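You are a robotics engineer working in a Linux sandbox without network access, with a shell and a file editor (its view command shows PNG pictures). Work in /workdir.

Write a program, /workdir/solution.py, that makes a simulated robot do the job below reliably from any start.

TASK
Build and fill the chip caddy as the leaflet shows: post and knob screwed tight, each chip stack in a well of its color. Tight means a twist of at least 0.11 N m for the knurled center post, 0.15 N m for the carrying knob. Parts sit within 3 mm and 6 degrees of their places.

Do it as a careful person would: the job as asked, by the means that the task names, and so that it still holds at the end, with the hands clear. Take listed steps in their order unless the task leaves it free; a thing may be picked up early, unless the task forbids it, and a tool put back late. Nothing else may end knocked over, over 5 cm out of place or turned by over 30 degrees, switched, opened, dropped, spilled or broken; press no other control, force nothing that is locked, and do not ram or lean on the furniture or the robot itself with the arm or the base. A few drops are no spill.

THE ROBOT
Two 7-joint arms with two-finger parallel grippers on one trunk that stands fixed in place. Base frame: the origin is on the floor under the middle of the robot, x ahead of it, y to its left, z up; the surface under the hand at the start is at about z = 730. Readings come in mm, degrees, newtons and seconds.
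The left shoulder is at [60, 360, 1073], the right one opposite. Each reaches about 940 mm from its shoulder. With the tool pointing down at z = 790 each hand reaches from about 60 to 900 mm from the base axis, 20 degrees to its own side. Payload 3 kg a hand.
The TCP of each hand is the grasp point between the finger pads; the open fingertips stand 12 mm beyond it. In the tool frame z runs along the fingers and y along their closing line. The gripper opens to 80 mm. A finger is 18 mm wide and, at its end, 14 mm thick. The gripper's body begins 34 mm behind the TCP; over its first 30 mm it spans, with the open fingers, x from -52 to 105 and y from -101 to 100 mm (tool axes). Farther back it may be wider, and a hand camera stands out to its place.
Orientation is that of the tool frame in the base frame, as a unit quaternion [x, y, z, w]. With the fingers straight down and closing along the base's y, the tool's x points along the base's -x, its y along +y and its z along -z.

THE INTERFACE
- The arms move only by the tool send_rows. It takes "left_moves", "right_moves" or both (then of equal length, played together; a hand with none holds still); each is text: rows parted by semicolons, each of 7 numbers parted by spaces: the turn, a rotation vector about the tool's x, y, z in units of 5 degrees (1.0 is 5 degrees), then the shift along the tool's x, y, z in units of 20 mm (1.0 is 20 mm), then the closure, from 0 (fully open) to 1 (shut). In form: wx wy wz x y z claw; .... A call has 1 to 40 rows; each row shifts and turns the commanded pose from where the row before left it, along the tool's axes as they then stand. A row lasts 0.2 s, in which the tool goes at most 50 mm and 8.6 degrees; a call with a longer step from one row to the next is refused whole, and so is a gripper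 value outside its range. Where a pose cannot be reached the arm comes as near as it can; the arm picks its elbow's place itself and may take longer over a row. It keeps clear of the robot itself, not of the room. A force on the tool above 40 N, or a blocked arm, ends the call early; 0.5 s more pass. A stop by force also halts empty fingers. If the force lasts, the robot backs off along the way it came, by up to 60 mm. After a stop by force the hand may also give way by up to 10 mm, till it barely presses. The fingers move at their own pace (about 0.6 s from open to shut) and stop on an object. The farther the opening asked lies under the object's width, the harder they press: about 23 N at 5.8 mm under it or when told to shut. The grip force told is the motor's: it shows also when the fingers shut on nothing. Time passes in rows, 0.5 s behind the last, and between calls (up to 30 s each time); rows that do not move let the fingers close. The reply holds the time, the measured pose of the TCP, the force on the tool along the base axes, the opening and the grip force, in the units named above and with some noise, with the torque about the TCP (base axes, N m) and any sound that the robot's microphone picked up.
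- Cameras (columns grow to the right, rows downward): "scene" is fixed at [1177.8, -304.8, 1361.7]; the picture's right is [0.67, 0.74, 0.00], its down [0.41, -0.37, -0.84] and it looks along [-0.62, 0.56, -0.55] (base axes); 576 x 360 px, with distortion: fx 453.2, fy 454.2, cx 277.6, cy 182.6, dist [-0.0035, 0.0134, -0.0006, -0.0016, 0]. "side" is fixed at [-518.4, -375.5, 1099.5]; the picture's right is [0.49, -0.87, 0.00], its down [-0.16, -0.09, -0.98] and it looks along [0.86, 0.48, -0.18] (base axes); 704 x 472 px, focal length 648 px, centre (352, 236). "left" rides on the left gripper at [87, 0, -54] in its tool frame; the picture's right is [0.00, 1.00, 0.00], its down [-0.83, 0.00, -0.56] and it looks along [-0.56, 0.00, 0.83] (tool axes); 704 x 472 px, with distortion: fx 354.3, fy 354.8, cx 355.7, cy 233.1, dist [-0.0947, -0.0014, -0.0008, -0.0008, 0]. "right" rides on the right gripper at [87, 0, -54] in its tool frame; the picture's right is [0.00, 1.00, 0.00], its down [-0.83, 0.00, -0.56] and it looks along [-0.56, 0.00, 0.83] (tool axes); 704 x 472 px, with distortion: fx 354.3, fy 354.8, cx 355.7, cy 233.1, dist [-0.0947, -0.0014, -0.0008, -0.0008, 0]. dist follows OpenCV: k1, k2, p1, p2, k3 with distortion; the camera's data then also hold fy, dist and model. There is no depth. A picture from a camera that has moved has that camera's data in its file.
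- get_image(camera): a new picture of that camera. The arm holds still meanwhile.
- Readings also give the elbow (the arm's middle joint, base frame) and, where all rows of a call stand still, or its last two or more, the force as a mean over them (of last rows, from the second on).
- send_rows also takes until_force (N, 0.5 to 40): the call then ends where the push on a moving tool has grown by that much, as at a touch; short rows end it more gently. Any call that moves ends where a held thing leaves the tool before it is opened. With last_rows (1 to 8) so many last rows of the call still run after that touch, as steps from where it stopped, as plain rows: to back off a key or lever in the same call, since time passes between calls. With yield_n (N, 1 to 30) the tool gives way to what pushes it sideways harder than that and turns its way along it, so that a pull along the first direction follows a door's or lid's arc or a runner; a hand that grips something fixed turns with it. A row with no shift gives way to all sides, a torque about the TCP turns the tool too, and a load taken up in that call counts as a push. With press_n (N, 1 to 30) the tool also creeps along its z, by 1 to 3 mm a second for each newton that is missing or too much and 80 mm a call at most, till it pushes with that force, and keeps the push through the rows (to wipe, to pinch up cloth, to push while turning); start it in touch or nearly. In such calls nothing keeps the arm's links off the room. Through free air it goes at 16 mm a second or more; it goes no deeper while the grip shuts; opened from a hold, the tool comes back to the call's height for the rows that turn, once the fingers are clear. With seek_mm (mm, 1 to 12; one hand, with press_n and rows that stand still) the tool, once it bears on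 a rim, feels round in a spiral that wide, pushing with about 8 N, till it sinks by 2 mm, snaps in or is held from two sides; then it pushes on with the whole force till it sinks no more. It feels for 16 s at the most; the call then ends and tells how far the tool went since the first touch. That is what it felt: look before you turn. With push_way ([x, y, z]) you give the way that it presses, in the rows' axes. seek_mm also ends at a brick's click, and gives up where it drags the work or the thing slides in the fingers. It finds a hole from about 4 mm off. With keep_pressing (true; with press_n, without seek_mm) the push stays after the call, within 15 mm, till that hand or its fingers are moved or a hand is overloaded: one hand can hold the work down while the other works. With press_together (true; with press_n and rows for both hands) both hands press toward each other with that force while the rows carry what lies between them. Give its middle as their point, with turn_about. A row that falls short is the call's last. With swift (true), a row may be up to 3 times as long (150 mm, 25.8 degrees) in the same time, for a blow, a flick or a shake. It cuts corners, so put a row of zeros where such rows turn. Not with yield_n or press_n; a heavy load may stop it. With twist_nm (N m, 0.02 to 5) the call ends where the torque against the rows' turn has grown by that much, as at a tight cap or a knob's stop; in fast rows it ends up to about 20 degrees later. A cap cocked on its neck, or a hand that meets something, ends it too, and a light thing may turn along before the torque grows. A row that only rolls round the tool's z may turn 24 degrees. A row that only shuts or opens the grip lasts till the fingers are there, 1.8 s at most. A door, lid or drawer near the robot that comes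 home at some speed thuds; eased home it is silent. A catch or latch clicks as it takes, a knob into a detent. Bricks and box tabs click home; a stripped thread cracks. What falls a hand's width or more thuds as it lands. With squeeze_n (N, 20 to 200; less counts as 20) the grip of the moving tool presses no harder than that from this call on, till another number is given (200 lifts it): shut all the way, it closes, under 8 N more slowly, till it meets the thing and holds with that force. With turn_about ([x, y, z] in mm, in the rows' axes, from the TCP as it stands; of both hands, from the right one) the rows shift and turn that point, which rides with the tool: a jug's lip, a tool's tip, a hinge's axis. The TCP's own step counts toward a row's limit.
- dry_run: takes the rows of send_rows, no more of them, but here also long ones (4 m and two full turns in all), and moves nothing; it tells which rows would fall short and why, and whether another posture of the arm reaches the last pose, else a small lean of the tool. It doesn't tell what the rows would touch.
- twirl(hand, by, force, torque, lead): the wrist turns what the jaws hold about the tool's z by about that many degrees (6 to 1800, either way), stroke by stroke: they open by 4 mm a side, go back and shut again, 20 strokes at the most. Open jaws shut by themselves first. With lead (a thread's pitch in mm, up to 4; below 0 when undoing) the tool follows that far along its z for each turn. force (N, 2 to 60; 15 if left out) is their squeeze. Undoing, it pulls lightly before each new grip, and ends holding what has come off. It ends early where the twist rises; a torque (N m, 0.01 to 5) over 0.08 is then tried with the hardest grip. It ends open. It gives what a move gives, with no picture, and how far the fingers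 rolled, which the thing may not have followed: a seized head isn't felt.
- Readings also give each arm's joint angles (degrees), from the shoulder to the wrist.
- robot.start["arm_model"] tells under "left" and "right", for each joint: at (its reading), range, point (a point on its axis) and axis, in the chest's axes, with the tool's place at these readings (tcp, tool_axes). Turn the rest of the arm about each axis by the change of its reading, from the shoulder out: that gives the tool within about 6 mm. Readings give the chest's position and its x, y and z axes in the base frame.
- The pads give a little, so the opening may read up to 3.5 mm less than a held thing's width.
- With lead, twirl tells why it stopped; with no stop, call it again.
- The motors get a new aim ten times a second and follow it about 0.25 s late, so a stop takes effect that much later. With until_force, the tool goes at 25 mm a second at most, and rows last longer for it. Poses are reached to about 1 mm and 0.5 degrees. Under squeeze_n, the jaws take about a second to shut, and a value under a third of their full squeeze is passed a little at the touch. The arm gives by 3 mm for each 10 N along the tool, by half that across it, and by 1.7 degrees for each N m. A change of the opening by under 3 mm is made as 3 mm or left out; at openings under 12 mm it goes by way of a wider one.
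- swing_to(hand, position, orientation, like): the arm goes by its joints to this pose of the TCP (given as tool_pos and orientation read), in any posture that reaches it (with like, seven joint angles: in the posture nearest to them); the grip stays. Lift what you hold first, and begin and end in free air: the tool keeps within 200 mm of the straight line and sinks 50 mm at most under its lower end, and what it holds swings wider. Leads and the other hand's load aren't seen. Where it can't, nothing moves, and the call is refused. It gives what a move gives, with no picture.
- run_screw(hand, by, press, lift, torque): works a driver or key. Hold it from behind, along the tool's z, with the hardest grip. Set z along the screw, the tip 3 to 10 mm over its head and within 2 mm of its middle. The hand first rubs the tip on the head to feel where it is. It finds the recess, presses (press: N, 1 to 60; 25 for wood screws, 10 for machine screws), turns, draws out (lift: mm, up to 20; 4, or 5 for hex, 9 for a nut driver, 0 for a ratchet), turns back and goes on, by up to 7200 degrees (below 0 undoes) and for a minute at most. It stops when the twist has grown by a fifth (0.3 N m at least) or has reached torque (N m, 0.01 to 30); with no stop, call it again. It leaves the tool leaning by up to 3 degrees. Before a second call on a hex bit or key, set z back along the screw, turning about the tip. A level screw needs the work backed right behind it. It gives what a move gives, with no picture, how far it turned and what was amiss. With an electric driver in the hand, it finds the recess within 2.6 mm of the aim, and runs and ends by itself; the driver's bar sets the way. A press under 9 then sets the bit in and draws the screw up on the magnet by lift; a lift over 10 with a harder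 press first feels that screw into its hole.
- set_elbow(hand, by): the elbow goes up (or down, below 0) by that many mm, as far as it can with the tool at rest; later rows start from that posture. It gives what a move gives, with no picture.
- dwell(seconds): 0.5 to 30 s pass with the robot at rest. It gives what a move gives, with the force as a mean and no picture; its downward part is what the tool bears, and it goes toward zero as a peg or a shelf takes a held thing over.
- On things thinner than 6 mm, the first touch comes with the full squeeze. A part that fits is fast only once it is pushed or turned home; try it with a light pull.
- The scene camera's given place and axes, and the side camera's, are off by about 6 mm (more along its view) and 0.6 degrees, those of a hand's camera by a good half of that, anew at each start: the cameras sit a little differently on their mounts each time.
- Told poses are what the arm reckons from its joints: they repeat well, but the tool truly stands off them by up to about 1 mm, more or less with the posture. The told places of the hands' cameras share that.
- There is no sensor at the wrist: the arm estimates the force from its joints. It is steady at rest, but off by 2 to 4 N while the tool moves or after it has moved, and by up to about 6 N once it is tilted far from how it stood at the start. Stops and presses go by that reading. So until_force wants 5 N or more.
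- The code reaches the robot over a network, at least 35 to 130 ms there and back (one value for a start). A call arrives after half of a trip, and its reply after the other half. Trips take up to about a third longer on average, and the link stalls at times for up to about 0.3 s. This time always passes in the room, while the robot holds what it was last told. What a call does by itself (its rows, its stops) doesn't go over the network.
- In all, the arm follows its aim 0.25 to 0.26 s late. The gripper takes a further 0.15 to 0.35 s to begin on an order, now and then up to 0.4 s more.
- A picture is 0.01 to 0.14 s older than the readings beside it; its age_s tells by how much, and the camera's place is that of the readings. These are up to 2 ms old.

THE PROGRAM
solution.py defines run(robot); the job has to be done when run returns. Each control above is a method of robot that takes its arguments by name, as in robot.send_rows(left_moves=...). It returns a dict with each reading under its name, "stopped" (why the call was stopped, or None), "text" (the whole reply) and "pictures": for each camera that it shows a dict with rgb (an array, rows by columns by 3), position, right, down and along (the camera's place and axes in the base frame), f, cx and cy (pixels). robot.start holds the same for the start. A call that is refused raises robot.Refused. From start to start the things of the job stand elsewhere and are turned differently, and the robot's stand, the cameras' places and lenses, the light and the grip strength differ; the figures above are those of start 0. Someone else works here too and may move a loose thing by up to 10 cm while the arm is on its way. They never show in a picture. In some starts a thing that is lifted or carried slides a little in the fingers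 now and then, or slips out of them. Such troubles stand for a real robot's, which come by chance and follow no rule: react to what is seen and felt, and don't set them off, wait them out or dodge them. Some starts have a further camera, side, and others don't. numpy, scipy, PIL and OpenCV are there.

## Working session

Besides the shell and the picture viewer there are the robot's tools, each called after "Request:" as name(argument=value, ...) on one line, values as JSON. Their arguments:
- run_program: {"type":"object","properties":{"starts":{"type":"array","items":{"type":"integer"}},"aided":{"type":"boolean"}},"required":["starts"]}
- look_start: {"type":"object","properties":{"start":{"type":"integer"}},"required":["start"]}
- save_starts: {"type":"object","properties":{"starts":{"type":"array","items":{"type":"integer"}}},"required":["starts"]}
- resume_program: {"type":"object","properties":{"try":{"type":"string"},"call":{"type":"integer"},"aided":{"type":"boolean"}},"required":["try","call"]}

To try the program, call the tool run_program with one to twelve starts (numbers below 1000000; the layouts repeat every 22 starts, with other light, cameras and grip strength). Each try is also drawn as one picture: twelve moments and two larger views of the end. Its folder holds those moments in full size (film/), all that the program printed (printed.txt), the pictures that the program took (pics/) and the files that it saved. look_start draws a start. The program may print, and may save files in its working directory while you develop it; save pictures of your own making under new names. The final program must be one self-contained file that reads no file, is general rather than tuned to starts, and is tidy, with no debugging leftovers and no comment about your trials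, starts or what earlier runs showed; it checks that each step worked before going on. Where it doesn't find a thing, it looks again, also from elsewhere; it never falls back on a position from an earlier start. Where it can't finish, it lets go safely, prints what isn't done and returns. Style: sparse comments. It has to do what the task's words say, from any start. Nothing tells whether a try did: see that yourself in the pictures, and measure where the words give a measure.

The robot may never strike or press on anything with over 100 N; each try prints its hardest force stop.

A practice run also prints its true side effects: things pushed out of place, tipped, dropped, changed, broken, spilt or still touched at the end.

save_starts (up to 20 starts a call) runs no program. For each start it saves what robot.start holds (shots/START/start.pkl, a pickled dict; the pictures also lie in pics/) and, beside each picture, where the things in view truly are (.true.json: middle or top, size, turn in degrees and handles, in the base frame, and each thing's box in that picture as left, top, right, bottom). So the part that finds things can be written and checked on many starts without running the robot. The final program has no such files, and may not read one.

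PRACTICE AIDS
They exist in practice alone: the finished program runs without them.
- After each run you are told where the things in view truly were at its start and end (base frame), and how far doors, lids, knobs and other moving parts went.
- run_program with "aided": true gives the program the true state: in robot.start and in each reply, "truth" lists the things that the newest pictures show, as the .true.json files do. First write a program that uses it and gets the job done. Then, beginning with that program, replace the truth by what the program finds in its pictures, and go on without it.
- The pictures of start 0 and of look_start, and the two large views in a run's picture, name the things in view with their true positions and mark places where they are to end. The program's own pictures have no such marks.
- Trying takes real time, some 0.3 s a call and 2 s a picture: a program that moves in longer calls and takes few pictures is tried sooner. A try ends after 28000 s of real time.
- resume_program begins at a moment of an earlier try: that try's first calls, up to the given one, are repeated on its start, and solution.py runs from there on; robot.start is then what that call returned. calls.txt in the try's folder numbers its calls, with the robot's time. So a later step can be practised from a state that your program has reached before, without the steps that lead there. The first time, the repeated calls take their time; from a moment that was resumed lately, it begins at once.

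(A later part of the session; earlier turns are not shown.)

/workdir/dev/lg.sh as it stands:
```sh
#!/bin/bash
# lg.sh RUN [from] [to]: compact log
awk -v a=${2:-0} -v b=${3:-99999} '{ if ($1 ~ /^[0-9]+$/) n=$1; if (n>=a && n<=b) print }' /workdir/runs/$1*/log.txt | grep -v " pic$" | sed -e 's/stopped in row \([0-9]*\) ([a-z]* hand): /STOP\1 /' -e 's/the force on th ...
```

```bash
cd /workdir/dev; export OMP_NUM_THREADS=1; W=170 ./lg.sh 036_start64 95 183 | grep -E "press|squeeze_n': [23][0-9]\}|caddy|CHECK" | cut -c1-170; echo; W=170 ./lg.sh 036_start53 95 192 | grep -E "press|squeeze_n': [23][0-9]\}|caddy|CHECK" | cut -c1-170
```

```text
 102 l n1 {'squeeze_n': 22} t198 p=[589.8 306. 803.5] F=[-0.4, 1.5, 1.3] Tz=0.13 w=23.5/19.6 (2s)
 103 l n16 {'press_n': 8, 'twist_nm': 0.15} t202 p=[588.2 305.1 802.8] F=[-6.1, -1.0, 7.5] Tz=-0.06 w=23.5/19.6 (7s)
 108 l n1 {'squeeze_n': 22} t209 p=[588.7 305.1 802.5] F=[-0.3, 0.2, 0.1] Tz=-0.01 w=23.1/19.5 (1s)
 109 l n16 {'press_n': 8, 'twist_nm': 0.15} t214 p=[589.6 305.5 801.3] F=[0.6, 1.5, 6.3] Tz=0.0 w=23.0/18.7 (10s)
 114 l n1 {'squeeze_n': 22} t221 p=[589.6 305.7 801.7] F=[0.8, -0.3, 1.4] Tz=-0.12 w=23.5/19.6 (2s)
 115 l n16 {'press_n': 8, 'twist_nm': 0.15} t222 p=[589.6 305.8 801.6] F=[-1.3, 3.0, 0.7] Tz=0.0 w=23.5/19.3 STOP2 the torque grew by the amount asked; the comm (2s)
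 116 l n10 {'press_n': 10} t225 p=[589.7 305.6 801.4] F=[-5.1, 1.7, 11.7] Tz=-0.04 w=23.5/19.8 (5s)
 121 l n1 {'squeeze_n': 22} t231 p=[589.2 305.3 801.7] F=[-1.4, -0.9, 1.4] Tz=0.14 w=23.5/20.1 (1s)
 122 l n16 {'press_n': 8, 'twist_nm': 0.15} t235 p=[589.2 305.5 800.7] F=[-3.3, 0.9, 7.5] Tz=-0.13 w=23.5/19.3 (10s)
 127 l n1 {'squeeze_n': 22} t242 p=[589.4 305.3 801.4] F=[0.3, 1.2, 1.0] Tz=0.0 w=23.5/19.6 (2s)
 128 l n16 {'press_n': 8, 'twist_nm': 0.15} t248 p=[589.2 305.4 800.8] F=[-1.7, 0.4, 1.2] Tz=0.1 w=23.5/19.8 STOP15 the torque grew by the amount asked; the com (14s)
 129 l n10 {'press_n': 10} t250 p=[589.2 305.4 800.6] F=[-3.0, 0.2, 8.9] Tz=0.15 w=23.5/18.9 (5s)
 134 l n1 {'squeeze_n': 22} t257 p=[589. 305.1 800.4] F=[0.0, 0.6, -0.8] Tz=0.02 w=23.5/19.4 (2s)
 135 l n16 {'press_n': 8, 'twist_nm': 0.15} t261 p=[589.1 305.2 799.1] F=[-0.8, 0.6, 0.1] Tz=0.09 w=23.5/19.6 STOP11 the torque grew by the amount asked; the com (8s)
 136 l n10 {'press_n': 10} t263 p=[589. 304.8 797. ] F=[-6.7, 0.0, 10.2] Tz=0.2 w=23.0/17.8 (5s)
 141 l n1 {'squeeze_n': 22} t270 p=[589. 304.5 798. ] F=[-1.4, 1.9, 0.6] Tz=0.03 w=23.5/20.1 (2s)
 142 l n16 {'press_n': 8, 'twist_nm': 0.15} t271 p=[588.9 304.8 797.2] F=[-0.4, 1.9, 0.2] Tz=0.14 w=23.0/18.0 STOP3 the torque grew by the amount asked; the comm (3s)
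 143 l n10 {'press_n': 10} t274 p=[589.6 305. 797.1] F=[-3.0, 2.4, 8.2] Tz=0.12 w=23.6/19.9 (5s)
 149 l n1 {'squeeze_n': 25} t281 p=[589.7 305.5 797.1] F=[0.2, 1.7, -0.2] Tz=0.03 w=23.0/22.6 (2s)
 150 l n16 {'press_n': 8, 'twist_nm': 0.15} t282 p=[589.9 305.5 797. ] F=[-0.9, -1.6, 0.5] Tz=0.02 w=23.5/24.1 STOP2 the torque grew by the amount asked; the comm (2s)
 151 l n10 {'press_n': 10} t284 p=[589.9 305.4 796.9] F=[-4.5, 1.7, 10.8] Tz=0.12 w=23.3/23.8 (5s)
 156 l n1 {'squeeze_n': 28} t290 p=[589.9 305.7 797.8] F=[-1.3, 1.7, -0.2] Tz=0.05 w=23.1/26.0 (2s)
 157 l n16 {'press_n': 8, 'twist_nm': 0.15} t291 p=[589.8 305.5 797.2] F=[-1.2, -1.1, 2.4] Tz=0.06 w=23.5/26.7 STOP3 the torque grew by the amount asked; the comm (2s)
 158 l n10 {'press_n': 10} t294 p=[589.9 305.4 797.1] F=[-6.3, 1.7, 10.1] Tz=0.03 w=23.0/26.2 (5s)
 163 l n1 {'squeeze_n': 28} t300 p=[589.6 305.4 797.3] F=[-1.8, 2.9, 0.8] Tz=-0.01 w=23.1/26.4 (2s)
 164 l n16 {'press_n': 8, 'twist_nm': 0.15} t301 p=[589.6 305.4 797.3] F=[-2.1, -2.6, 1.4] Tz=0.17 w=23.5/27.8 STOP2 the torque grew by the amount asked; the comm (2s)
 165 l n10 {'press_n': 10} t303 p=[589.8 305.3 797.2] F=[-3.9, 0.5, 11.2] Tz=0.31 w=23.1/26.5 (5s)
 170 l n1 {'squeeze_n': 31} t309 p=[589.6 305.4 796.9] F=[0.1, 1.1, 1.2] Tz=-0.02 w=23.0/33.2 (2s)
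 171 l n16 {'press_n': 8, 'twist_nm': 0.15} t310 p=[589.9 305.4 797. ] F=[1.7, 0.8, -1.0] Tz=0.15 w=22.8/33.0 STOP2 the torque grew by the amount asked; the comm (2s)
 172 l n10 {'press_n': 10} t313 p=[590. 305.1 796.9] F=[-2.8, 1.6, 10.4] Tz=0.16 w=23.1/33.2 (6s)
 caddy base True q0.78 col0.52 c=[590.5 304.6 755.3] tilt0.0 moved=[ 0.1 -0.8 -1.1] 0.0deg err=
CHECKPOINT 182 clock 496

 caddy base True q0.75 col0.51 c=[587.5 253.5 756.4] tilt0.0 moved=[ 0.2 -0. 0.2] 0.0deg err=
CHECKPOINT 99 clock 298
 110 l n1 {'squeeze_n': 22} t196 p=[588.1 254.1 802.4] F=[-2.6, -1.2, -0.4] Tz=0.21 w=23.4/22.4 (1s)
 111 l n16 {'press_n': 8, 'twist_nm': 0.15} t199 p=[588.4 253.7 801.8] F=[-5.7, 0.1, 7.6] Tz=-0.08 w=23.1/21.7 (7s)
 116 l n1 {'squeeze_n': 22} t206 p=[588.4 253.8 802.2] F=[-0.8, -0.3, -0.9] Tz=0.06 w=23.4/21.9 (2s)
 117 l n16 {'press_n': 8, 'twist_nm': 0.15} t210 p=[588.9 253.5 801.6] F=[-3.2, -1.4, 8.6] Tz=0.1 w=23.4/21.4 (9s)
 122 l n1 {'squeeze_n': 22} t218 p=[589.1 253.6 802.5] F=[-1.6, -0.4, -1.1] Tz=0.0 w=22.9/21.6 (2s)
 123 l n16 {'press_n': 8, 'twist_nm': 0.15} t219 p=[589.5 253.3 801.9] F=[-2.3, 0.5, -0.5] Tz=-0.01 w=22.9/22.1 STOP5 the torque grew by the amount asked; the comm (3s)
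 124 l n10 {'press_n': 10} t222 p=[589.6 253. 801.5] F=[-5.7, -1.3, 8.7] Tz=0.18 w=22.9/22.5 (5s)
 129 l n1 {'squeeze_n': 22} t228 p=[589.6 253.5 801.8] F=[-1.5, 0.4, -0.3] Tz=-0.11 w=23.4/22.0 (1s)
 130 l n16 {'press_n': 8, 'twist_nm': 0.15} t229 p=[589.7 253.5 801.7] F=[0.1, -1.6, -0.1] Tz=0.21 w=23.1/21.9 STOP3 the torque grew by the amount asked; the comm (2s)
 131 l n10 {'press_n': 10} t231 p=[590.1 253.8 800.3] F=[-6.0, 0.6, 9.6] Tz=0.06 w=22.9/21.4 (6s)
 136 l n1 {'squeeze_n': 22} t236 p=[589.5 253.9 800.1] F=[-1.1, -0.2, -1.1] Tz=0.29 w=23.4/21.9 (1s)
 137 l n16 {'press_n': 8, 'twist_nm': 0.15} t240 p=[589.3 252.9 799.8] F=[-6.2, -0.7, 7.2] Tz=-0.04 w=23.4/22.1 (11s)
 142 l n1 {'squeeze_n': 22} t247 p=[589.2 252.5 800.4] F=[1.5, -0.2, 1.2] Tz=-0.03 w=23.4/22.6 (1s)
 143 l n16 {'press_n': 8, 'twist_nm': 0.15} t248 p=[589.2 252.7 800.4] F=[-1.8, -2.9, -0.9] Tz=0.15 w=23.4/22.1 STOP2 the torque grew by the amount asked; the comm (3s)
 144 l n10 {'press_n': 10} t250 p=[588.9 252.6 800. ] F=[-4.4, 0.0, 6.5] Tz=0.14 w=23.4/22.2 (6s)
 149 l n1 {'squeeze_n': 22} t256 p=[589.3 252.5 799.2] F=[-1.3, -2.0, -0.1] Tz=-0.09 w=23.1/21.3 (2s)
 150 l n16 {'press_n': 8, 'twist_nm': 0.15} t257 p=[588.9 252.5 798.9] F=[-2.5, -1.9, 0.1] Tz=0.0 w=22.9/21.4 STOP3 the torque grew by the amount asked; the comm (3s)
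 151 l n10 {'press_n': 10} t260 p=[588.7 252.6 798.5] F=[-6.4, 0.4, 8.9] Tz=0.01 w=22.9/21.5 (6s)
 156 l n1 {'squeeze_n': 22} t265 p=[588.8 252.2 799.3] F=[-2.0, -0.7, -0.6] Tz=0.01 w=23.4/22.2 (1s)
 157 l n16 {'press_n': 8, 'twist_nm': 0.15} t266 p=[587.8 253. 799.2] F=[-2.4, -2.1, -1.4] Tz=0.08 w=23.4/21.5 STOP4 the torque grew by the amount asked; the comm (5s)
 158 l n10 {'press_n': 10} t269 p=[588.5 253.2 797.7] F=[-2.9, 2.2, 7.4] Tz=0.04 w=22.9/21.2 (6s)
 163 l n1 {'squeeze_n': 22} t275 p=[588.2 253.4 797.7] F=[-2.0, 0.2, 0.0] Tz=0.0 w=23.4/22.0 (2s)
 164 l n16 {'press_n': 8, 'twist_nm': 0.15} t278 p=[588.6 253.4 797. ] F=[-2.3, -1.3, -0.2] Tz=0.01 w=23.1/21.6 STOP8 the torque grew by the amount asked; the comm (9s)
 165 l n10 {'press_n': 10} t281 p=[589.2 252.5 796.5] F=[-4.3, -0.5, 10.4] Tz=0.12 w=22.9/21.1 (6s)
 171 l n1 {'squeeze_n': 22} t288 p=[589.3 253.4 797.2] F=[-1.7, -0.4, -1.1] Tz=0.1 w=22.9/22.3 (1s)
 172 l n16 {'press_n': 8, 'twist_nm': 0.15} t290 p=[589.6 253.1 796.5] F=[-1.0, -0.4, -0.1] Tz=0.0 w=23.1/22.5 STOP4 the torque grew by the amount asked; the comm (4s)
 173 l n10 {'press_n': 10} t292 p=[590.9 253. 796.1] F=[-2.1, 0.7, 8.8] Tz=0.17 w=23.1/23.3 (7s)
 179 l n1 {'squeeze_n': 22} t298 p=[590.2 252.5 797.5] F=[-4.5, 1.3, 0.9] Tz=-0.02 w=23.4/22.2 (2s)
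 180 l n16 {'press_n': 8, 'twist_nm': 0.15} t299 p=[590.1 251.2 796.9] F=[-1.1, -0.5, -1.0] Tz=0.11 w=22.9/20.3 STOP2 the torque grew by the amount asked; the comm (3s)
 181 l n10 {'press_n': 10} t302 p=[590. 251.9 795.7] F=[-6.1, 0.2, 7.9] Tz=0.31 w=23.4/21.8 (8s)
 caddy base True q0.74 col0.55 c=[591. 252.1 756.2] tilt0.0 moved=[ 3.5 -1.4 -0.1] 0.0deg err=
CHECKPOINT 191 clock 515
```

View /workdir/runs/036_start64/film.png

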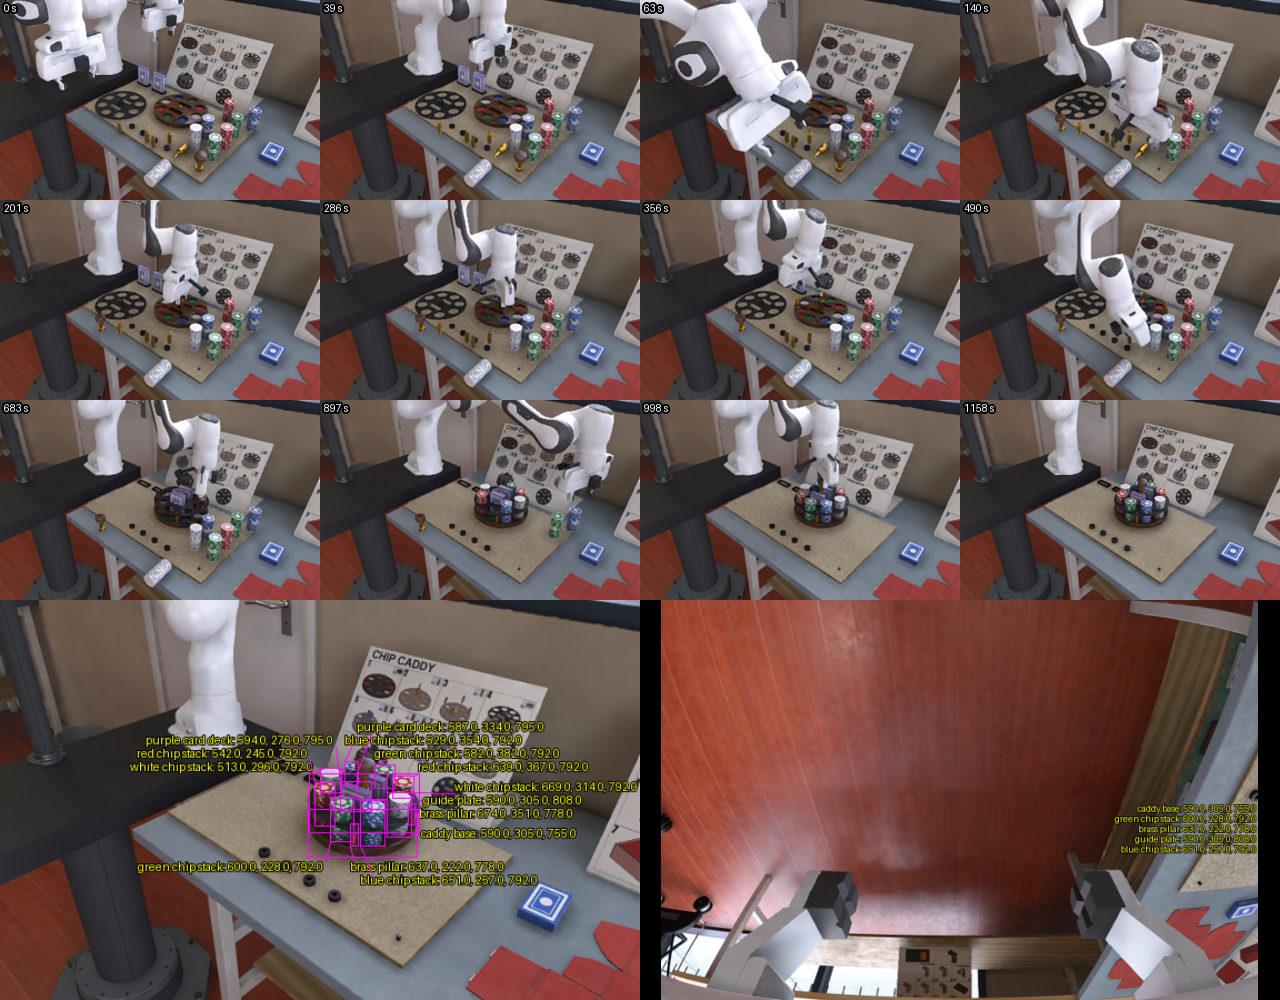

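```bash
cd /workdir/dev; export OMP_NUM_THREADS=1; W=190 ./lg.sh 036_start64 84 182 | cut -c1-150 | grep -v "squeeze_n': [23][0-9]}" | head -100
```

```text
 84 l n15 U t168 p=[590. 297.4 830.6] F=[1.4, 4.1, 1.7] w=7.3/33.0 STOP3 touch (2s)
 touch 12.5
 85 l n1 t169 p=[589.9 297.3 833.5] F=[-1.1, 3.8, -0.7] w=7.3/32.5 (1s)
 86 l n1 t170 p=[586.5 302.3 834. ] F=[-0.4, 1.5, -2.8] w=7.3/32.5 (1s)
 87 l n17 U t172 p=[585.6 302.3 823.7] F=[-0.8, 4.2, 0.2] w=7.1/33.5 STOP8 touch (3s)
 touch 6.1
 LOWER True off=[-0.9 0.5 5.6] [12.5 6.1]
 88 l n1 t173 p=[586.3 301.5 823.6] F=[-0.1, 3.1, -0.7] w=13.3/0.2 (1s)
 89 l n5 t175 p=[586. 302.2 894.1] e=[ 230 286 1342] q=[ 24 20 0 141 -115 73 -18] F=[-0.3, 4.6, -1.2] w=13.3/0.0 (1s)
 90 l n1 t177 p=[586. 302.2 894.2] F=[0.3, 4.3, -0.8] w=80.1/0.1 (1s)
 caddy base True q0.78 col0.37 c=[590.4 305.4 756.4] tilt0.0 moved=[1.1 0.3 0.1] 0.0deg err=
 seated post True q0.86 col0.58 c=[590.7 305.6 799. ] tilt0.5 moved=[0.3 0.2 4.6] 0.5deg err=
CHECKPOINT 91 clock 281
 92 l n5 t179 p=[ 585.8 302.8 1000.2] e=[ 150 323 1385] q=[ 23 3 -1 145 -112 68 -30] F=[0.3, 3.0, -2.1] w=80.1/0.1 (1s)
 93 l swing n0 t182 p=[590.5 305.2 951. ] e=[ 181 369 1376] q=[ -25 8 31 129 -6 44 -109] F=[-1.5, -0.1, -1.1] w=80.1/0.0 (2s)
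 94 l n4 t183 p=[590.8 305.1 874. ] e=[ 228 393 1351] q=[ -25 18 30 130 -17 35 -103] F=[0.4, 0.9, 0.6] w=80.1/0.0 (1s)
 there post True q0.80 col0.80 c=[590.4 305.7 798.5] tilt0.6 moved=[-0.3 0.1 -0.6] 0.4deg err=
 96 l n1 t185 p=[590. 306.2 874.1] F=[-0.7, 1.4, 1.9] w=33.3/0.1 (1s)
 97 l n20 U t190 p=[591.3 305.1 803.4] F=[-1.2, 0.4, 1.0] w=33.3/0.0 (3s)
 98 l n7 U t192 p=[591.7 305.1 800.8] F=[0.2, 1.6, 2.4] w=33.3/0.0 STOP5 touch (2s)
 99 l n5 U t193 p=[591.7 305.1 800.8] F=[-1.0, 1.5, 0.8] w=33.3/0.0 STOP4 touch (2s)
 100 l n1 t194 p=[589.5 305.5 803.3] F=[0.0, 0.0, 1.9] w=33.3/0.0 (1s)
 101 l n8 t196 p=[589.8 306.1 803.6] e=[ 264 313 1323] q=[ 17 26 -10 130 10 25 60] F=[-0.1, 0.7, -0.9] w=33.3/0.1 (1s)
 103 l n16 {'press_n': 8, 'twist_nm': 0.15} t202 p=[588.2 305.1 802.8] F=[-6.1, -1.0, 7.5] Tz=-0.06 w=23.5/19.6 (7s)
 104 l n1 {'squeeze_n': 200} t203 p=[588.2 305.1 802.8] F=[-0.7, 0.5, 0.3] Tz=-0.07 w=33.5/0.0 (3s)
 105 l n1 t204 p=[589.5 306.1 804.1] F=[-0.6, 1.0, 0.9] w=33.5/0.1 (1s)
 106 l n1 t205 p=[588.4 305. 802.5] F=[0.2, 1.4, 0.8] w=33.5/0.1 (1s)
 107 l n10 t207 p=[588.6 304.8 802.3] e=[ 265 317 1323] q=[ 15 25 -8 130 8 25 54] F=[0.1, 0.3, 1.6] w=33.5/0.0 (2s)
 109 l n16 {'press_n': 8, 'twist_nm': 0.15} t214 p=[589.6 305.5 801.3] F=[0.6, 1.5, 6.3] Tz=0.0 w=23.0/18.7 (10s)
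 110 l n1 {'squeeze_n': 200} t216 p=[589.6 305.5 801.4] F=[-0.8, 1.9, 0.9] Tz=0.05 w=33.0/0.1 (2s)
 111 l n1 t216 p=[588.9 304.7 801.3] F=[-0.1, 0.8, 1.1] w=33.0/0.1 (1s)
 112 l n1 t217 p=[589.1 306.2 801.4] F=[0.0, 0.6, -1.1] w=33.0/0.0 (1s)
 113 l n10 t220 p=[589.6 306.2 801.8] e=[ 266 319 1323] q=[ 14 26 -8 130 8 25 54] F=[-0.5, 0.7, 0.4] w=33.0/0.1 (2s)
 115 l n16 {'press_n': 8, 'twist_nm': 0.15} t222 p=[589.6 305.8 801.6] F=[-1.3, 3.0, 0.7] Tz=0.0 w=23.5/19.3 STOP2 the torque grew by the amount asked
 116 l n10 {'press_n': 10} t225 p=[589.7 305.6 801.4] F=[-5.1, 1.7, 11.7] Tz=-0.04 w=23.5/19.8 (5s)
 117 l n1 {'squeeze_n': 200} t227 p=[589.7 305.7 801.4] F=[-0.5, 1.3, 0.2] Tz=-0.04 w=33.5/0.1 (2s)
 118 l n1 t228 p=[589.8 306. 800.6] F=[-0.3, 1.6, 1.1] w=33.5/0.0 (1s)
 119 l n1 t228 p=[589.7 305.6 801.6] F=[-0.7, 1.6, 0.1] w=33.5/0.0 (1s)
 120 l n3 t230 p=[589.3 305.3 801.7] e=[ 264 305 1322] q=[ 20 26 -13 130 14 26 77] F=[-0.5, 0.5, 0.5] w=33.5/0.1 (1s)
 122 l n16 {'press_n': 8, 'twist_nm': 0.15} t235 p=[589.2 305.5 800.7] F=[-3.3, 0.9, 7.5] Tz=-0.13 w=23.5/19.3 (10s)
 123 l n1 {'squeeze_n': 200} t236 p=[589.2 305.6 800.7] F=[-0.5, 1.0, -0.2] Tz=-0.14 w=33.3/0.1 (2s)
 124 l n1 t237 p=[589.2 305.6 800.8] F=[-0.6, 0.9, -0.2] w=33.3/0.0 (1s)
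 125 l n1 t238 p=[589.3 305.5 801.5] F=[-1.4, 1.4, -0.4] w=33.3/0.2 (1s)
 126 l n10 t241 p=[589.4 305.3 801.4] e=[ 266 318 1323] q=[ 14 26 -8 130 9 25 55] F=[-1.6, 1.1, 0.3] w=33.3/0.2 (2s)
 128 l n16 {'press_n': 8, 'twist_nm': 0.15} t248 p=[589.2 305.4 800.8] F=[-1.7, 0.4, 1.2] Tz=0.1 w=23.5/19.8 STOP15 the torque grew by the amount aske
 129 l n10 {'press_n': 10} t250 p=[589.2 305.4 800.6] F=[-3.0, 0.2, 8.9] Tz=0.15 w=23.5/18.9 (5s)
 130 l n1 {'squeeze_n': 200} t252 p=[589.2 305.5 800.6] F=[-0.5, 0.1, 1.2] Tz=0.13 w=33.5/0.0 (2s)
 131 l n1 t252 p=[589.2 305.5 800.7] F=[-0.4, 0.1, 1.1] w=33.5/0.0 (1s)
 132 l n1 t253 p=[589.2 305.5 800.7] F=[-0.5, 0.1, 1.1] w=33.5/0.1 (1s)
 133 l n10 t256 p=[589. 305.5 800.3] e=[ 267 319 1322] q=[ 14 26 -7 130 8 25 54] F=[-0.4, 0.7, 0.3] w=33.5/0.1 (2s)
 135 l n16 {'press_n': 8, 'twist_nm': 0.15} t261 p=[589.1 305.2 799.1] F=[-0.8, 0.6, 0.1] Tz=0.09 w=23.5/19.6 STOP11 the torque grew by the amount ask
 136 l n10 {'press_n': 10} t263 p=[589. 304.8 797. ] F=[-6.7, 0.0, 10.2] Tz=0.2 w=23.0/17.8 (5s)
 137 l n1 {'squeeze_n': 200} t265 p=[589. 304.9 797. ] F=[-0.5, 2.0, 0.4] Tz=0.01 w=33.0/0.1 (3s)
 138 l n1 t266 p=[589.7 305.5 796.9] F=[0.0, 0.1, 0.3] w=33.0/0.1 (1s)
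 139 l n1 t266 p=[588.8 304.9 797.1] F=[-0.5, -0.5, 0.8] w=33.0/0.1 (1s)
 140 l n7 t268 p=[588.9 304.5 798. ] e=[ 267 312 1321] q=[ 17 26 -10 130 10 24 61] F=[-1.5, 1.0, -1.0] w=33.0/0.1 (2s)
 142 l n16 {'press_n': 8, 'twist_nm': 0.15} t271 p=[588.9 304.8 797.2] F=[-0.4, 1.9, 0.2] Tz=0.14 w=23.0/18.0 STOP3 the torque grew by the amount aske
 143 l n10 {'press_n': 10} t274 p=[589.6 305. 797.1] F=[-3.0, 2.4, 8.2] Tz=0.12 w=23.6/19.9 (5s)
 144 l n1 {'squeeze_n': 200} t275 p=[589.6 305. 797.1] F=[-0.6, 1.0, 0.0] Tz=-0.04 w=33.7/0.0 (2s)
 145 l n1 t276 p=[589.2 304.6 797.1] F=[0.3, 1.3, 2.0] w=33.7/0.1 (1s)
 146 l n1 t277 p=[589.1 304.5 797.1] F=[-1.3, -0.3, 0.8] w=33.7/0.0 (1s)
 147 l n1 t278 p=[589.9 305.2 797.1] F=[-1.4, -0.2, 0.9] w=33.7/0.1 (1s)
 148 l n3 t279 p=[589.8 306.3 797.1] e=[ 267 303 1319] q=[ 20 27 -13 130 14 24 77] F=[-1.0, 1.4, 0.9] w=33.7/0.1 (1s)
 150 l n16 {'press_n': 8, 'twist_nm': 0.15} t282 p=[589.9 305.5 797. ] F=[-0.9, -1.6, 0.5] Tz=0.02 w=23.5/24.1 STOP2 the torque grew by the amount ask
 151 l n10 {'press_n': 10} t284 p=[589.9 305.4 796.9] F=[-4.5, 1.7, 10.8] Tz=0.12 w=23.3/23.8 (5s)
 152 l n1 {'squeeze_n': 200} t286 p=[589.9 305.5 796.9] F=[-0.3, 1.5, 1.5] Tz=-0.01 w=33.2/0.1 (2s)
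 153 l n1 t287 p=[589.9 305.4 796.9] F=[-0.2, 1.6, 1.5] w=33.2/0.1 (2s)
 154 l n1 t288 p=[589.9 305.6 797.9] F=[-0.3, 0.5, -0.9] w=33.2/0.1 (1s)
 155 l n2 t289 p=[589.9 305.8 797.8] e=[ 266 301 1319] q=[ 21 27 -14 130 15 25 79] F=[-1.7, 1.3, -0.4] w=33.2/0.1 (1s)
 157 l n16 {'press_n': 8, 'twist_nm': 0.15} t291 p=[589.8 305.5 797.2] F=[-1.2, -1.1, 2.4] Tz=0.06 w=23.5/26.7 STOP3 the torque grew by the amount ask
 158 l n10 {'press_n': 10} t294 p=[589.9 305.4 797.1] F=[-6.3, 1.7, 10.1] Tz=0.03 w=23.0/26.2 (5s)
 159 l n1 {'squeeze_n': 200} t296 p=[589.9 305.4 797.1] F=[-1.1, 1.0, 1.0] Tz=-0.01 w=33.0/0.0 (3s)
 160 l n1 t296 p=[589.8 305.4 797.1] F=[-1.3, 1.0, 0.9] w=33.0/0.1 (1s)
 161 l n1 t297 p=[589.8 305.4 797.1] F=[-1.3, 0.9, 0.9] w=33.0/0.1 (1s)
 162 l n2 t298 p=[590.1 305.5 797.2] e=[ 267 300 1319] q=[ 22 27 -14 130 15 24 80] F=[0.0, 1.4, 1.0] w=33.0/0.0 (1s)
 164 l n16 {'press_n': 8, 'twist_nm': 0.15} t301 p=[589.6 305.4 797.3] F=[-2.1, -2.6, 1.4] Tz=0.17 w=23.5/27.8 STOP2 the torque grew by the amount ask
 165 l n10 {'press_n': 10} t303 p=[589.8 305.3 797.2] F=[-3.9, 0.5, 11.2] Tz=0.31 w=23.1/26.5 (5s)
 166 l n1 {'squeeze_n': 200} t305 p=[589.8 305.3 797.2] F=[0.1, 0.0, 2.0] Tz=0.16 w=33.2/0.1 (3s)
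 167 l n1 t306 p=[589.9 305.3 797.2] F=[-0.6, 0.3, 4.6] w=33.2/0.0 (1s)
 168 l n1 t307 p=[589.6 305.2 797.2] F=[-1.3, 1.7, 2.0] w=33.2/0.0 (2s)
 169 l n2 t308 p=[589.5 305.6 796.9] e=[ 267 300 1319] q=[ 22 27 -14 130 16 25 80] F=[-0.2, 2.1, -0.4] w=33.2/0.1 (1s)
 171 l n16 {'press_n': 8, 'twist_nm': 0.15} t310 p=[589.9 305.4 797. ] F=[1.7, 0.8, -1.0] Tz=0.15 w=22.8/33.0 STOP2 the torque grew by the amount aske
 172 l n10 {'press_n': 10} t313 p=[590. 305.1 796.9] F=[-2.8, 1.6, 10.4] Tz=0.16 w=23.1/33.2 (6s)
 173 l n1 {'squeeze_n': 200} t314 p=[590. 305.1 796.9] F=[-0.9, 2.4, 1.7] Tz=-0.01 w=33.2/0.0 (3s)
 174 l n1 t315 p=[590. 305.1 796.9] F=[-0.9, 2.4, 1.9] w=33.2/0.1 (2s)
 175 l n5 t317 p=[590. 305.8 866.5] e=[ 225 323 1352] q=[ 19 17 -13 131 7 32 62] F=[-1.1, -0.6, -0.4] w=33.2/0.1 (2s)
 176 l n1 t318 p=[589.6 305.3 866.6] F=[-1.0, 0.2, 0.5] w=79.6/0.0 (1s)
 177 l swing n0 t319 p=[591.2 305.7 924.1] e=[ 193 334 1370] q=[ 20 10 -14 130 4 41 63] F=[0.2, 1.0, 0.2] w=79.6/0.1 (1s)
 179 l swing n0 t323 p=[590.5 305. 923.4] e=[ 198 389 1367] q=[-34 13 40 130 -12 41 -46] F=[-1.4, 0.6, -0.7] w=79.6/0.1 (4s)
 181 l swing n0 t327 p=[590.4 305.4 923.6] e=[ 199 393 1367] q=[ -36 13 42 130 -13 41 -165] F=[-1.2, 1.9, 0.5] w=79.6/0.1 (3s)
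 caddy base True q0.78 col0.52 c=[590.5 304.6 755.3] tilt0.0 moved=[ 0.1 -0.8 -1.1] 0.0deg err=
 seated post True q0.79 col0.83 c=[590.4 304.7 794.1] tilt0.2 moved=[-0.1 0.1 0.8] 0.2deg err=
CHECKPOINT 182 clock 496
TAKE pillar [507.6 56.3 755.9] tilt0 left cost0.7 lean-15 h34 tilts 15/15 -> seat [507.7 258.1 778.1]
```

```bash
cd /workdir/dev; export OMP_NUM_THREADS=1; W=150 ./lg.sh 036_start53 280 316 | cut -c1-150; for r in ../runs/03[456]*; do echo $r $(grep -c "^TAKE" $r/log.txt); grep -h "^TROUBLE" $r/log.txt | cut -c1-70; done
```

```text
 there plate True q0.79 col0.57 c=[370.6 126.5 752.5] tilt0.0 moved=[ 0.6 -1.1 0.2] 0.0deg err=
 281 l n1 t455 p=[371. 126.6 830.2] F=[-1.2, 0.0, -0.6] w=32.2/0.1 (2s)
 282 l n20 U t460 p=[371.1 126.5 759.9] F=[-1.0, -1.4, -0.6] w=32.2/0.0 (4s)
 283 l n1 t461 p=[371. 126.6 759.9] F=[-1.9, -0.4, 0.0] w=22.9/27.8 (2s)
 284 l n4 t462 p=[370.6 126.5 794.2] e=[ 260 411 1326] q=[-34 30 58 151 -66 27 23] F=[-1.4, -1.0, -2.3] w=22.9/28.1 (3s)
 load plate True q0.85 col0.53 c=[370.6 127. 786.6] tilt0.1 moved=[ 0.4 0.6 -0.1] 0.2deg err=
 286 l n9 t465 p=[371.7 125.8 911.9] e=[ 179 480 1353] q=[-74 32 104 154 -46 44 10] F=[-2.0, -1.3, -2.2] w=22.9/28.3 (5s)
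 286 l swing n0 t465 p=[371.7 125.8 911.9] e=[ 179 480 1353] q=[-74 32 104 154 -46 44 10] F=[-2.0, -1.3, -2.2] w=22.9/28.3 swing_to was refused: it fo
 287 l n3 t466 p=[371.6 126. 950.9] e=[ 167 509 1344] q=[-79 37 112 153 -45 52 9] F=[-1.0, -1.1, -2.2] w=22.9/27.5 (2s)
 287 l swing n0 t466 p=[371.6 126. 950.9] e=[ 167 509 1344] q=[-79 37 112 153 -45 52 9] F=[-1.0, -1.1, -2.2] w=22.9/27.5 swing_to was refused: it foun
 288 l swing n0 t468 p=[ 593.2 254.5 1021.1] e=[ 164 386 1382] q=[-63 9 76 123 -11 55 -18] F=[-1.8, -0.1, -0.7] w=22.1/28.4 (4s)
 289 l swing n0 t470 p=[ 591. 250.7 1061.7] e=[ 138 340 1390] q=[-49 -1 60 120 1 60 -47] F=[-1.7, -1.3, -1.6] w=22.1/27.7 (3s)
 290 l n14 t473 p=[591.1 250.7 872.6] e=[ 243 407 1340] q=[-32 23 43 128 -26 37 -28] F=[-2.3, -0.2, -1.0] w=22.1/27.5 (6s)
 load plate True q0.76 col0.52 c=[591.4 251.2 864.9] tilt0.4 moved=[ 0.3 -0.5 -0.6] 6.7deg err=
 caddy base True q0.81 col0.60 c=[591. 252.3 756.2] tilt0.0 moved=[-0.3 1.5 -0. ] 0.0deg err=
 292 l n1 t475 p=[591.1 251.2 881.3] F=[-1.8, -0.2, -2.7] w=22.1/27.8 (2s)
 293 l swing n0 t476 p=[591.1 251.5 880.9] e=[ 231 374 1351] q=[-18 18 30 129 -15 36 -43] F=[-1.3, -0.3, -2.0] w=22.1/28.1 (2s)
 294 l n1 t477 p=[590.2 252.3 873. ] F=[-1.8, -0.9, -1.8] w=22.1/28.1 (1s)
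 load plate True q0.78 col0.54 c=[590.9 252.8 865.3] tilt0.0 moved=[ 0.5 0. -0.3] 0.4deg err=
 caddy base True q0.79 col0.60 c=[590.9 252.3 756.1] tilt0.0 moved=[-0.1 0.1 -0.1] 0.0deg err=
 296 l n1 t478 p=[591. 251.4 871.3] F=[-1.2, -0.2, -2.7] w=22.1/27.8 (1s)
 297 l n40 U t485 p=[591. 251.5 819.7] F=[-1.1, -1.1, 0.9] w=22.1/27.3 STOP35 touch (13s)
 298 l n9 U t487 p=[591. 251.6 819.6] F=[-1.4, -1.5, -0.1] w=22.1/27.4 STOP3 touch (4s)
 touch 3.8
 299 l n3 t488 p=[590.3 251.3 854.3] e=[ 248 377 1340] q=[-17 22 27 129 -18 33 -42] F=[-1.8, -0.8, -1.9] w=22.1/28.1 (3s)
 300 l n1 t488 p=[596.7 254. 854.8] F=[-2.1, -0.7, -0.8] w=22.1/27.7 (2s)
 301 l n31 U t490 p=[596.8 253.9 854.6] F=[-2.2, -0.7, 0.4] w=22.1/28.2 STOP3 touch (3s)
 302 l n31 U t491 p=[596.8 253.9 854.6] F=[-2.1, -0.4, 0.3] w=22.1/27.8 STOP3 touch (3s)
 touch 38.8
 303 l n1 t492 p=[596.6 254. 857.6] F=[-1.0, -1.2, -1.3] w=22.1/28.0 (1s)
 304 l n1 t492 p=[591. 251.9 857.9] F=[-1.1, -0.5, -1.7] w=22.1/28.0 (1s)
 305 l n29 U t498 p=[590.9 251.8 819.5] F=[-0.9, -1.4, -1.3] w=22.1/28.1 STOP27 touch (11s)
 touch -3.1
 LOWER True off=[0.4 0.1 3.7] [ 3.8 38.8 -3.1]
 306 l n1 t500 p=[590.6 251.4 819.5] F=[-0.7, -1.2, -0.3] w=28.1/0.0 (2s)
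 307 l n5 t501 p=[590.1 251.7 889.2] e=[ 225 372 1354] q=[-18 17 30 129 -13 37 -45] F=[-1.7, -0.1, -1.4] w=28.1/0.0 (1s)
 308 l n1 t502 p=[590.6 251.4 889.4] F=[-1.1, -0.2, -0.3] w=80.1/0.0 (1s)
 caddy plate True q0.67 col0.58 c=[591.3 252.1 809.2] tilt0.0 moved=[ 0. -0.4 -2.9] 0.1deg err=
 seated plate False q0.68 col0.58 c=[591.5 251.9 809. ] tilt0.3 moved=[ 0.5 -0. 3.5] 0.3deg err=
 310 l swing n0 t504 p=[591.6 252.2 934.2] e=[ 200 370 1368] q=[-24 12 36 128 -11 43 -41] F=[-1.4, -0.9, 0.0] w=80.1/0.0 (1s)
 312 l swing n0 t507 p=[592.1 252.1 934.3] e=[ 167 196 1335] q=[-100 -30 109 126 37 51 46] F=[-1.9, -0.5, -0.5] w=80.1/0.1 (3s)
 314 l swing n0 t512 p=[591.6 251.6 934.2] e=[ 204 390 1365] q=[ -37 15 49 128 -16 43 -157] F=[-0.8, 1.2, -0.2] w=80.1/0.2 (5s)
 caddy plate True q0.63 col0.62 c=[591.3 251.5 808.9] tilt0.3 moved=[-0.2 -0.4 -0. ] 0.1deg err=
 seated plate False q0.63 col0.63 c=[591.1 251.5 809. ] tilt0.3 moved=[ 0.3 -0.1 3.5] 0.3deg err=
TROUBLE the plate did not stay where it was put [('advance', 1901), ('put', 1823), ('confirm', 1857)]
 316 l swing n0 t517 p=[ 395.5 306.6 1033.6] e=[ 19 192 1350] q=[-53 -38 57 142 24 85 -15] F=[-1.3, -0.7, -1.3] w=80.1/0.0 (4s)
../runs/034_start55 19
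../runs/034_start62 6
TROUBLE the fingers did not get hold of the post [('advance', 1882), (
TROUBLE the fingers did not get hold of the post [('advance', 1882), (
TROUBLE the fingers did not get hold of the post [('advance', 1882), (
TROUBLE the fingers did not get hold of the post [('advance', 1882), (
TROUBLE the fingers did not get hold of the post [('advance', 1882), (
../runs/034_start65 18
TROUBLE the white stack slipped out of the hand [('advance', 1882), ('
../runs/034_start81 20
../runs/035_start49 20
../runs/035_start50 24
TROUBLE the pillar slipped out of the hand [('advance', 1888), ('take'
TROUBLE the pillar did not go into its place [('advance', 1889), ('put
TROUBLE the plate slipped out of the hand [('advance', 1888), ('take',
../runs/035_start60 20
TROUBLE the knob slipped out of the hand [('advance', 1889), ('put', 1
TROUBLE the knob was not found [('advance', 1886)]
TROUBLE the knob was not found [('advance', 1886)]
TROUBLE the knob was not found [('advance', 1886)]
TROUBLE the knob was not found [('advance', 1886)]
../runs/035_start69 22
TROUBLE the red stack slipped out of the hand [('advance', 1888), ('ta
TROUBLE the fingers did not get hold of the red stack [('advance', 188
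TROUBLE the white stack slipped out of the hand [('advance', 1889), ('
../runs/035_start70 0
../runs/035_start84 21
TROUBLE there is no clear way for the right hand [('advance', 1889), (
TROUBLE the knob did not get tight [('advance', 1883), ('tighten', 186
TROUBLE the knob did not get tight [('advance', 1883), ('tighten', 186
../runs/036_start51 18
../runs/036_start52 20
../runs/036_start53 21
TROUBLE the plate did not stay where it was put [('advance', 1901), ('
TROUBLE the deck slipped out of the hand [('advance', 1901), ('put', 1
TROUBLE the blue stack slipped out of the hand [('advance', 1901), ('p
../runs/036_start56 19
../runs/036_start64 18
../runs/036_start92 24
TROUBLE the post slipped out of the hand [('advance', 1901), ('put', 1
TROUBLE the post did not stay where it was put [('advance', 1901), ('p
TROUBLE the pillar slipped out of the hand [('advance', 1900), ('take'
TROUBLE the pillar is no longer where it was [('advance', 1900), ('tak
TROUBLE the knob was not found [('advance', 1898)]
TROUBLE the knob was not found [('advance', 1898)]
```

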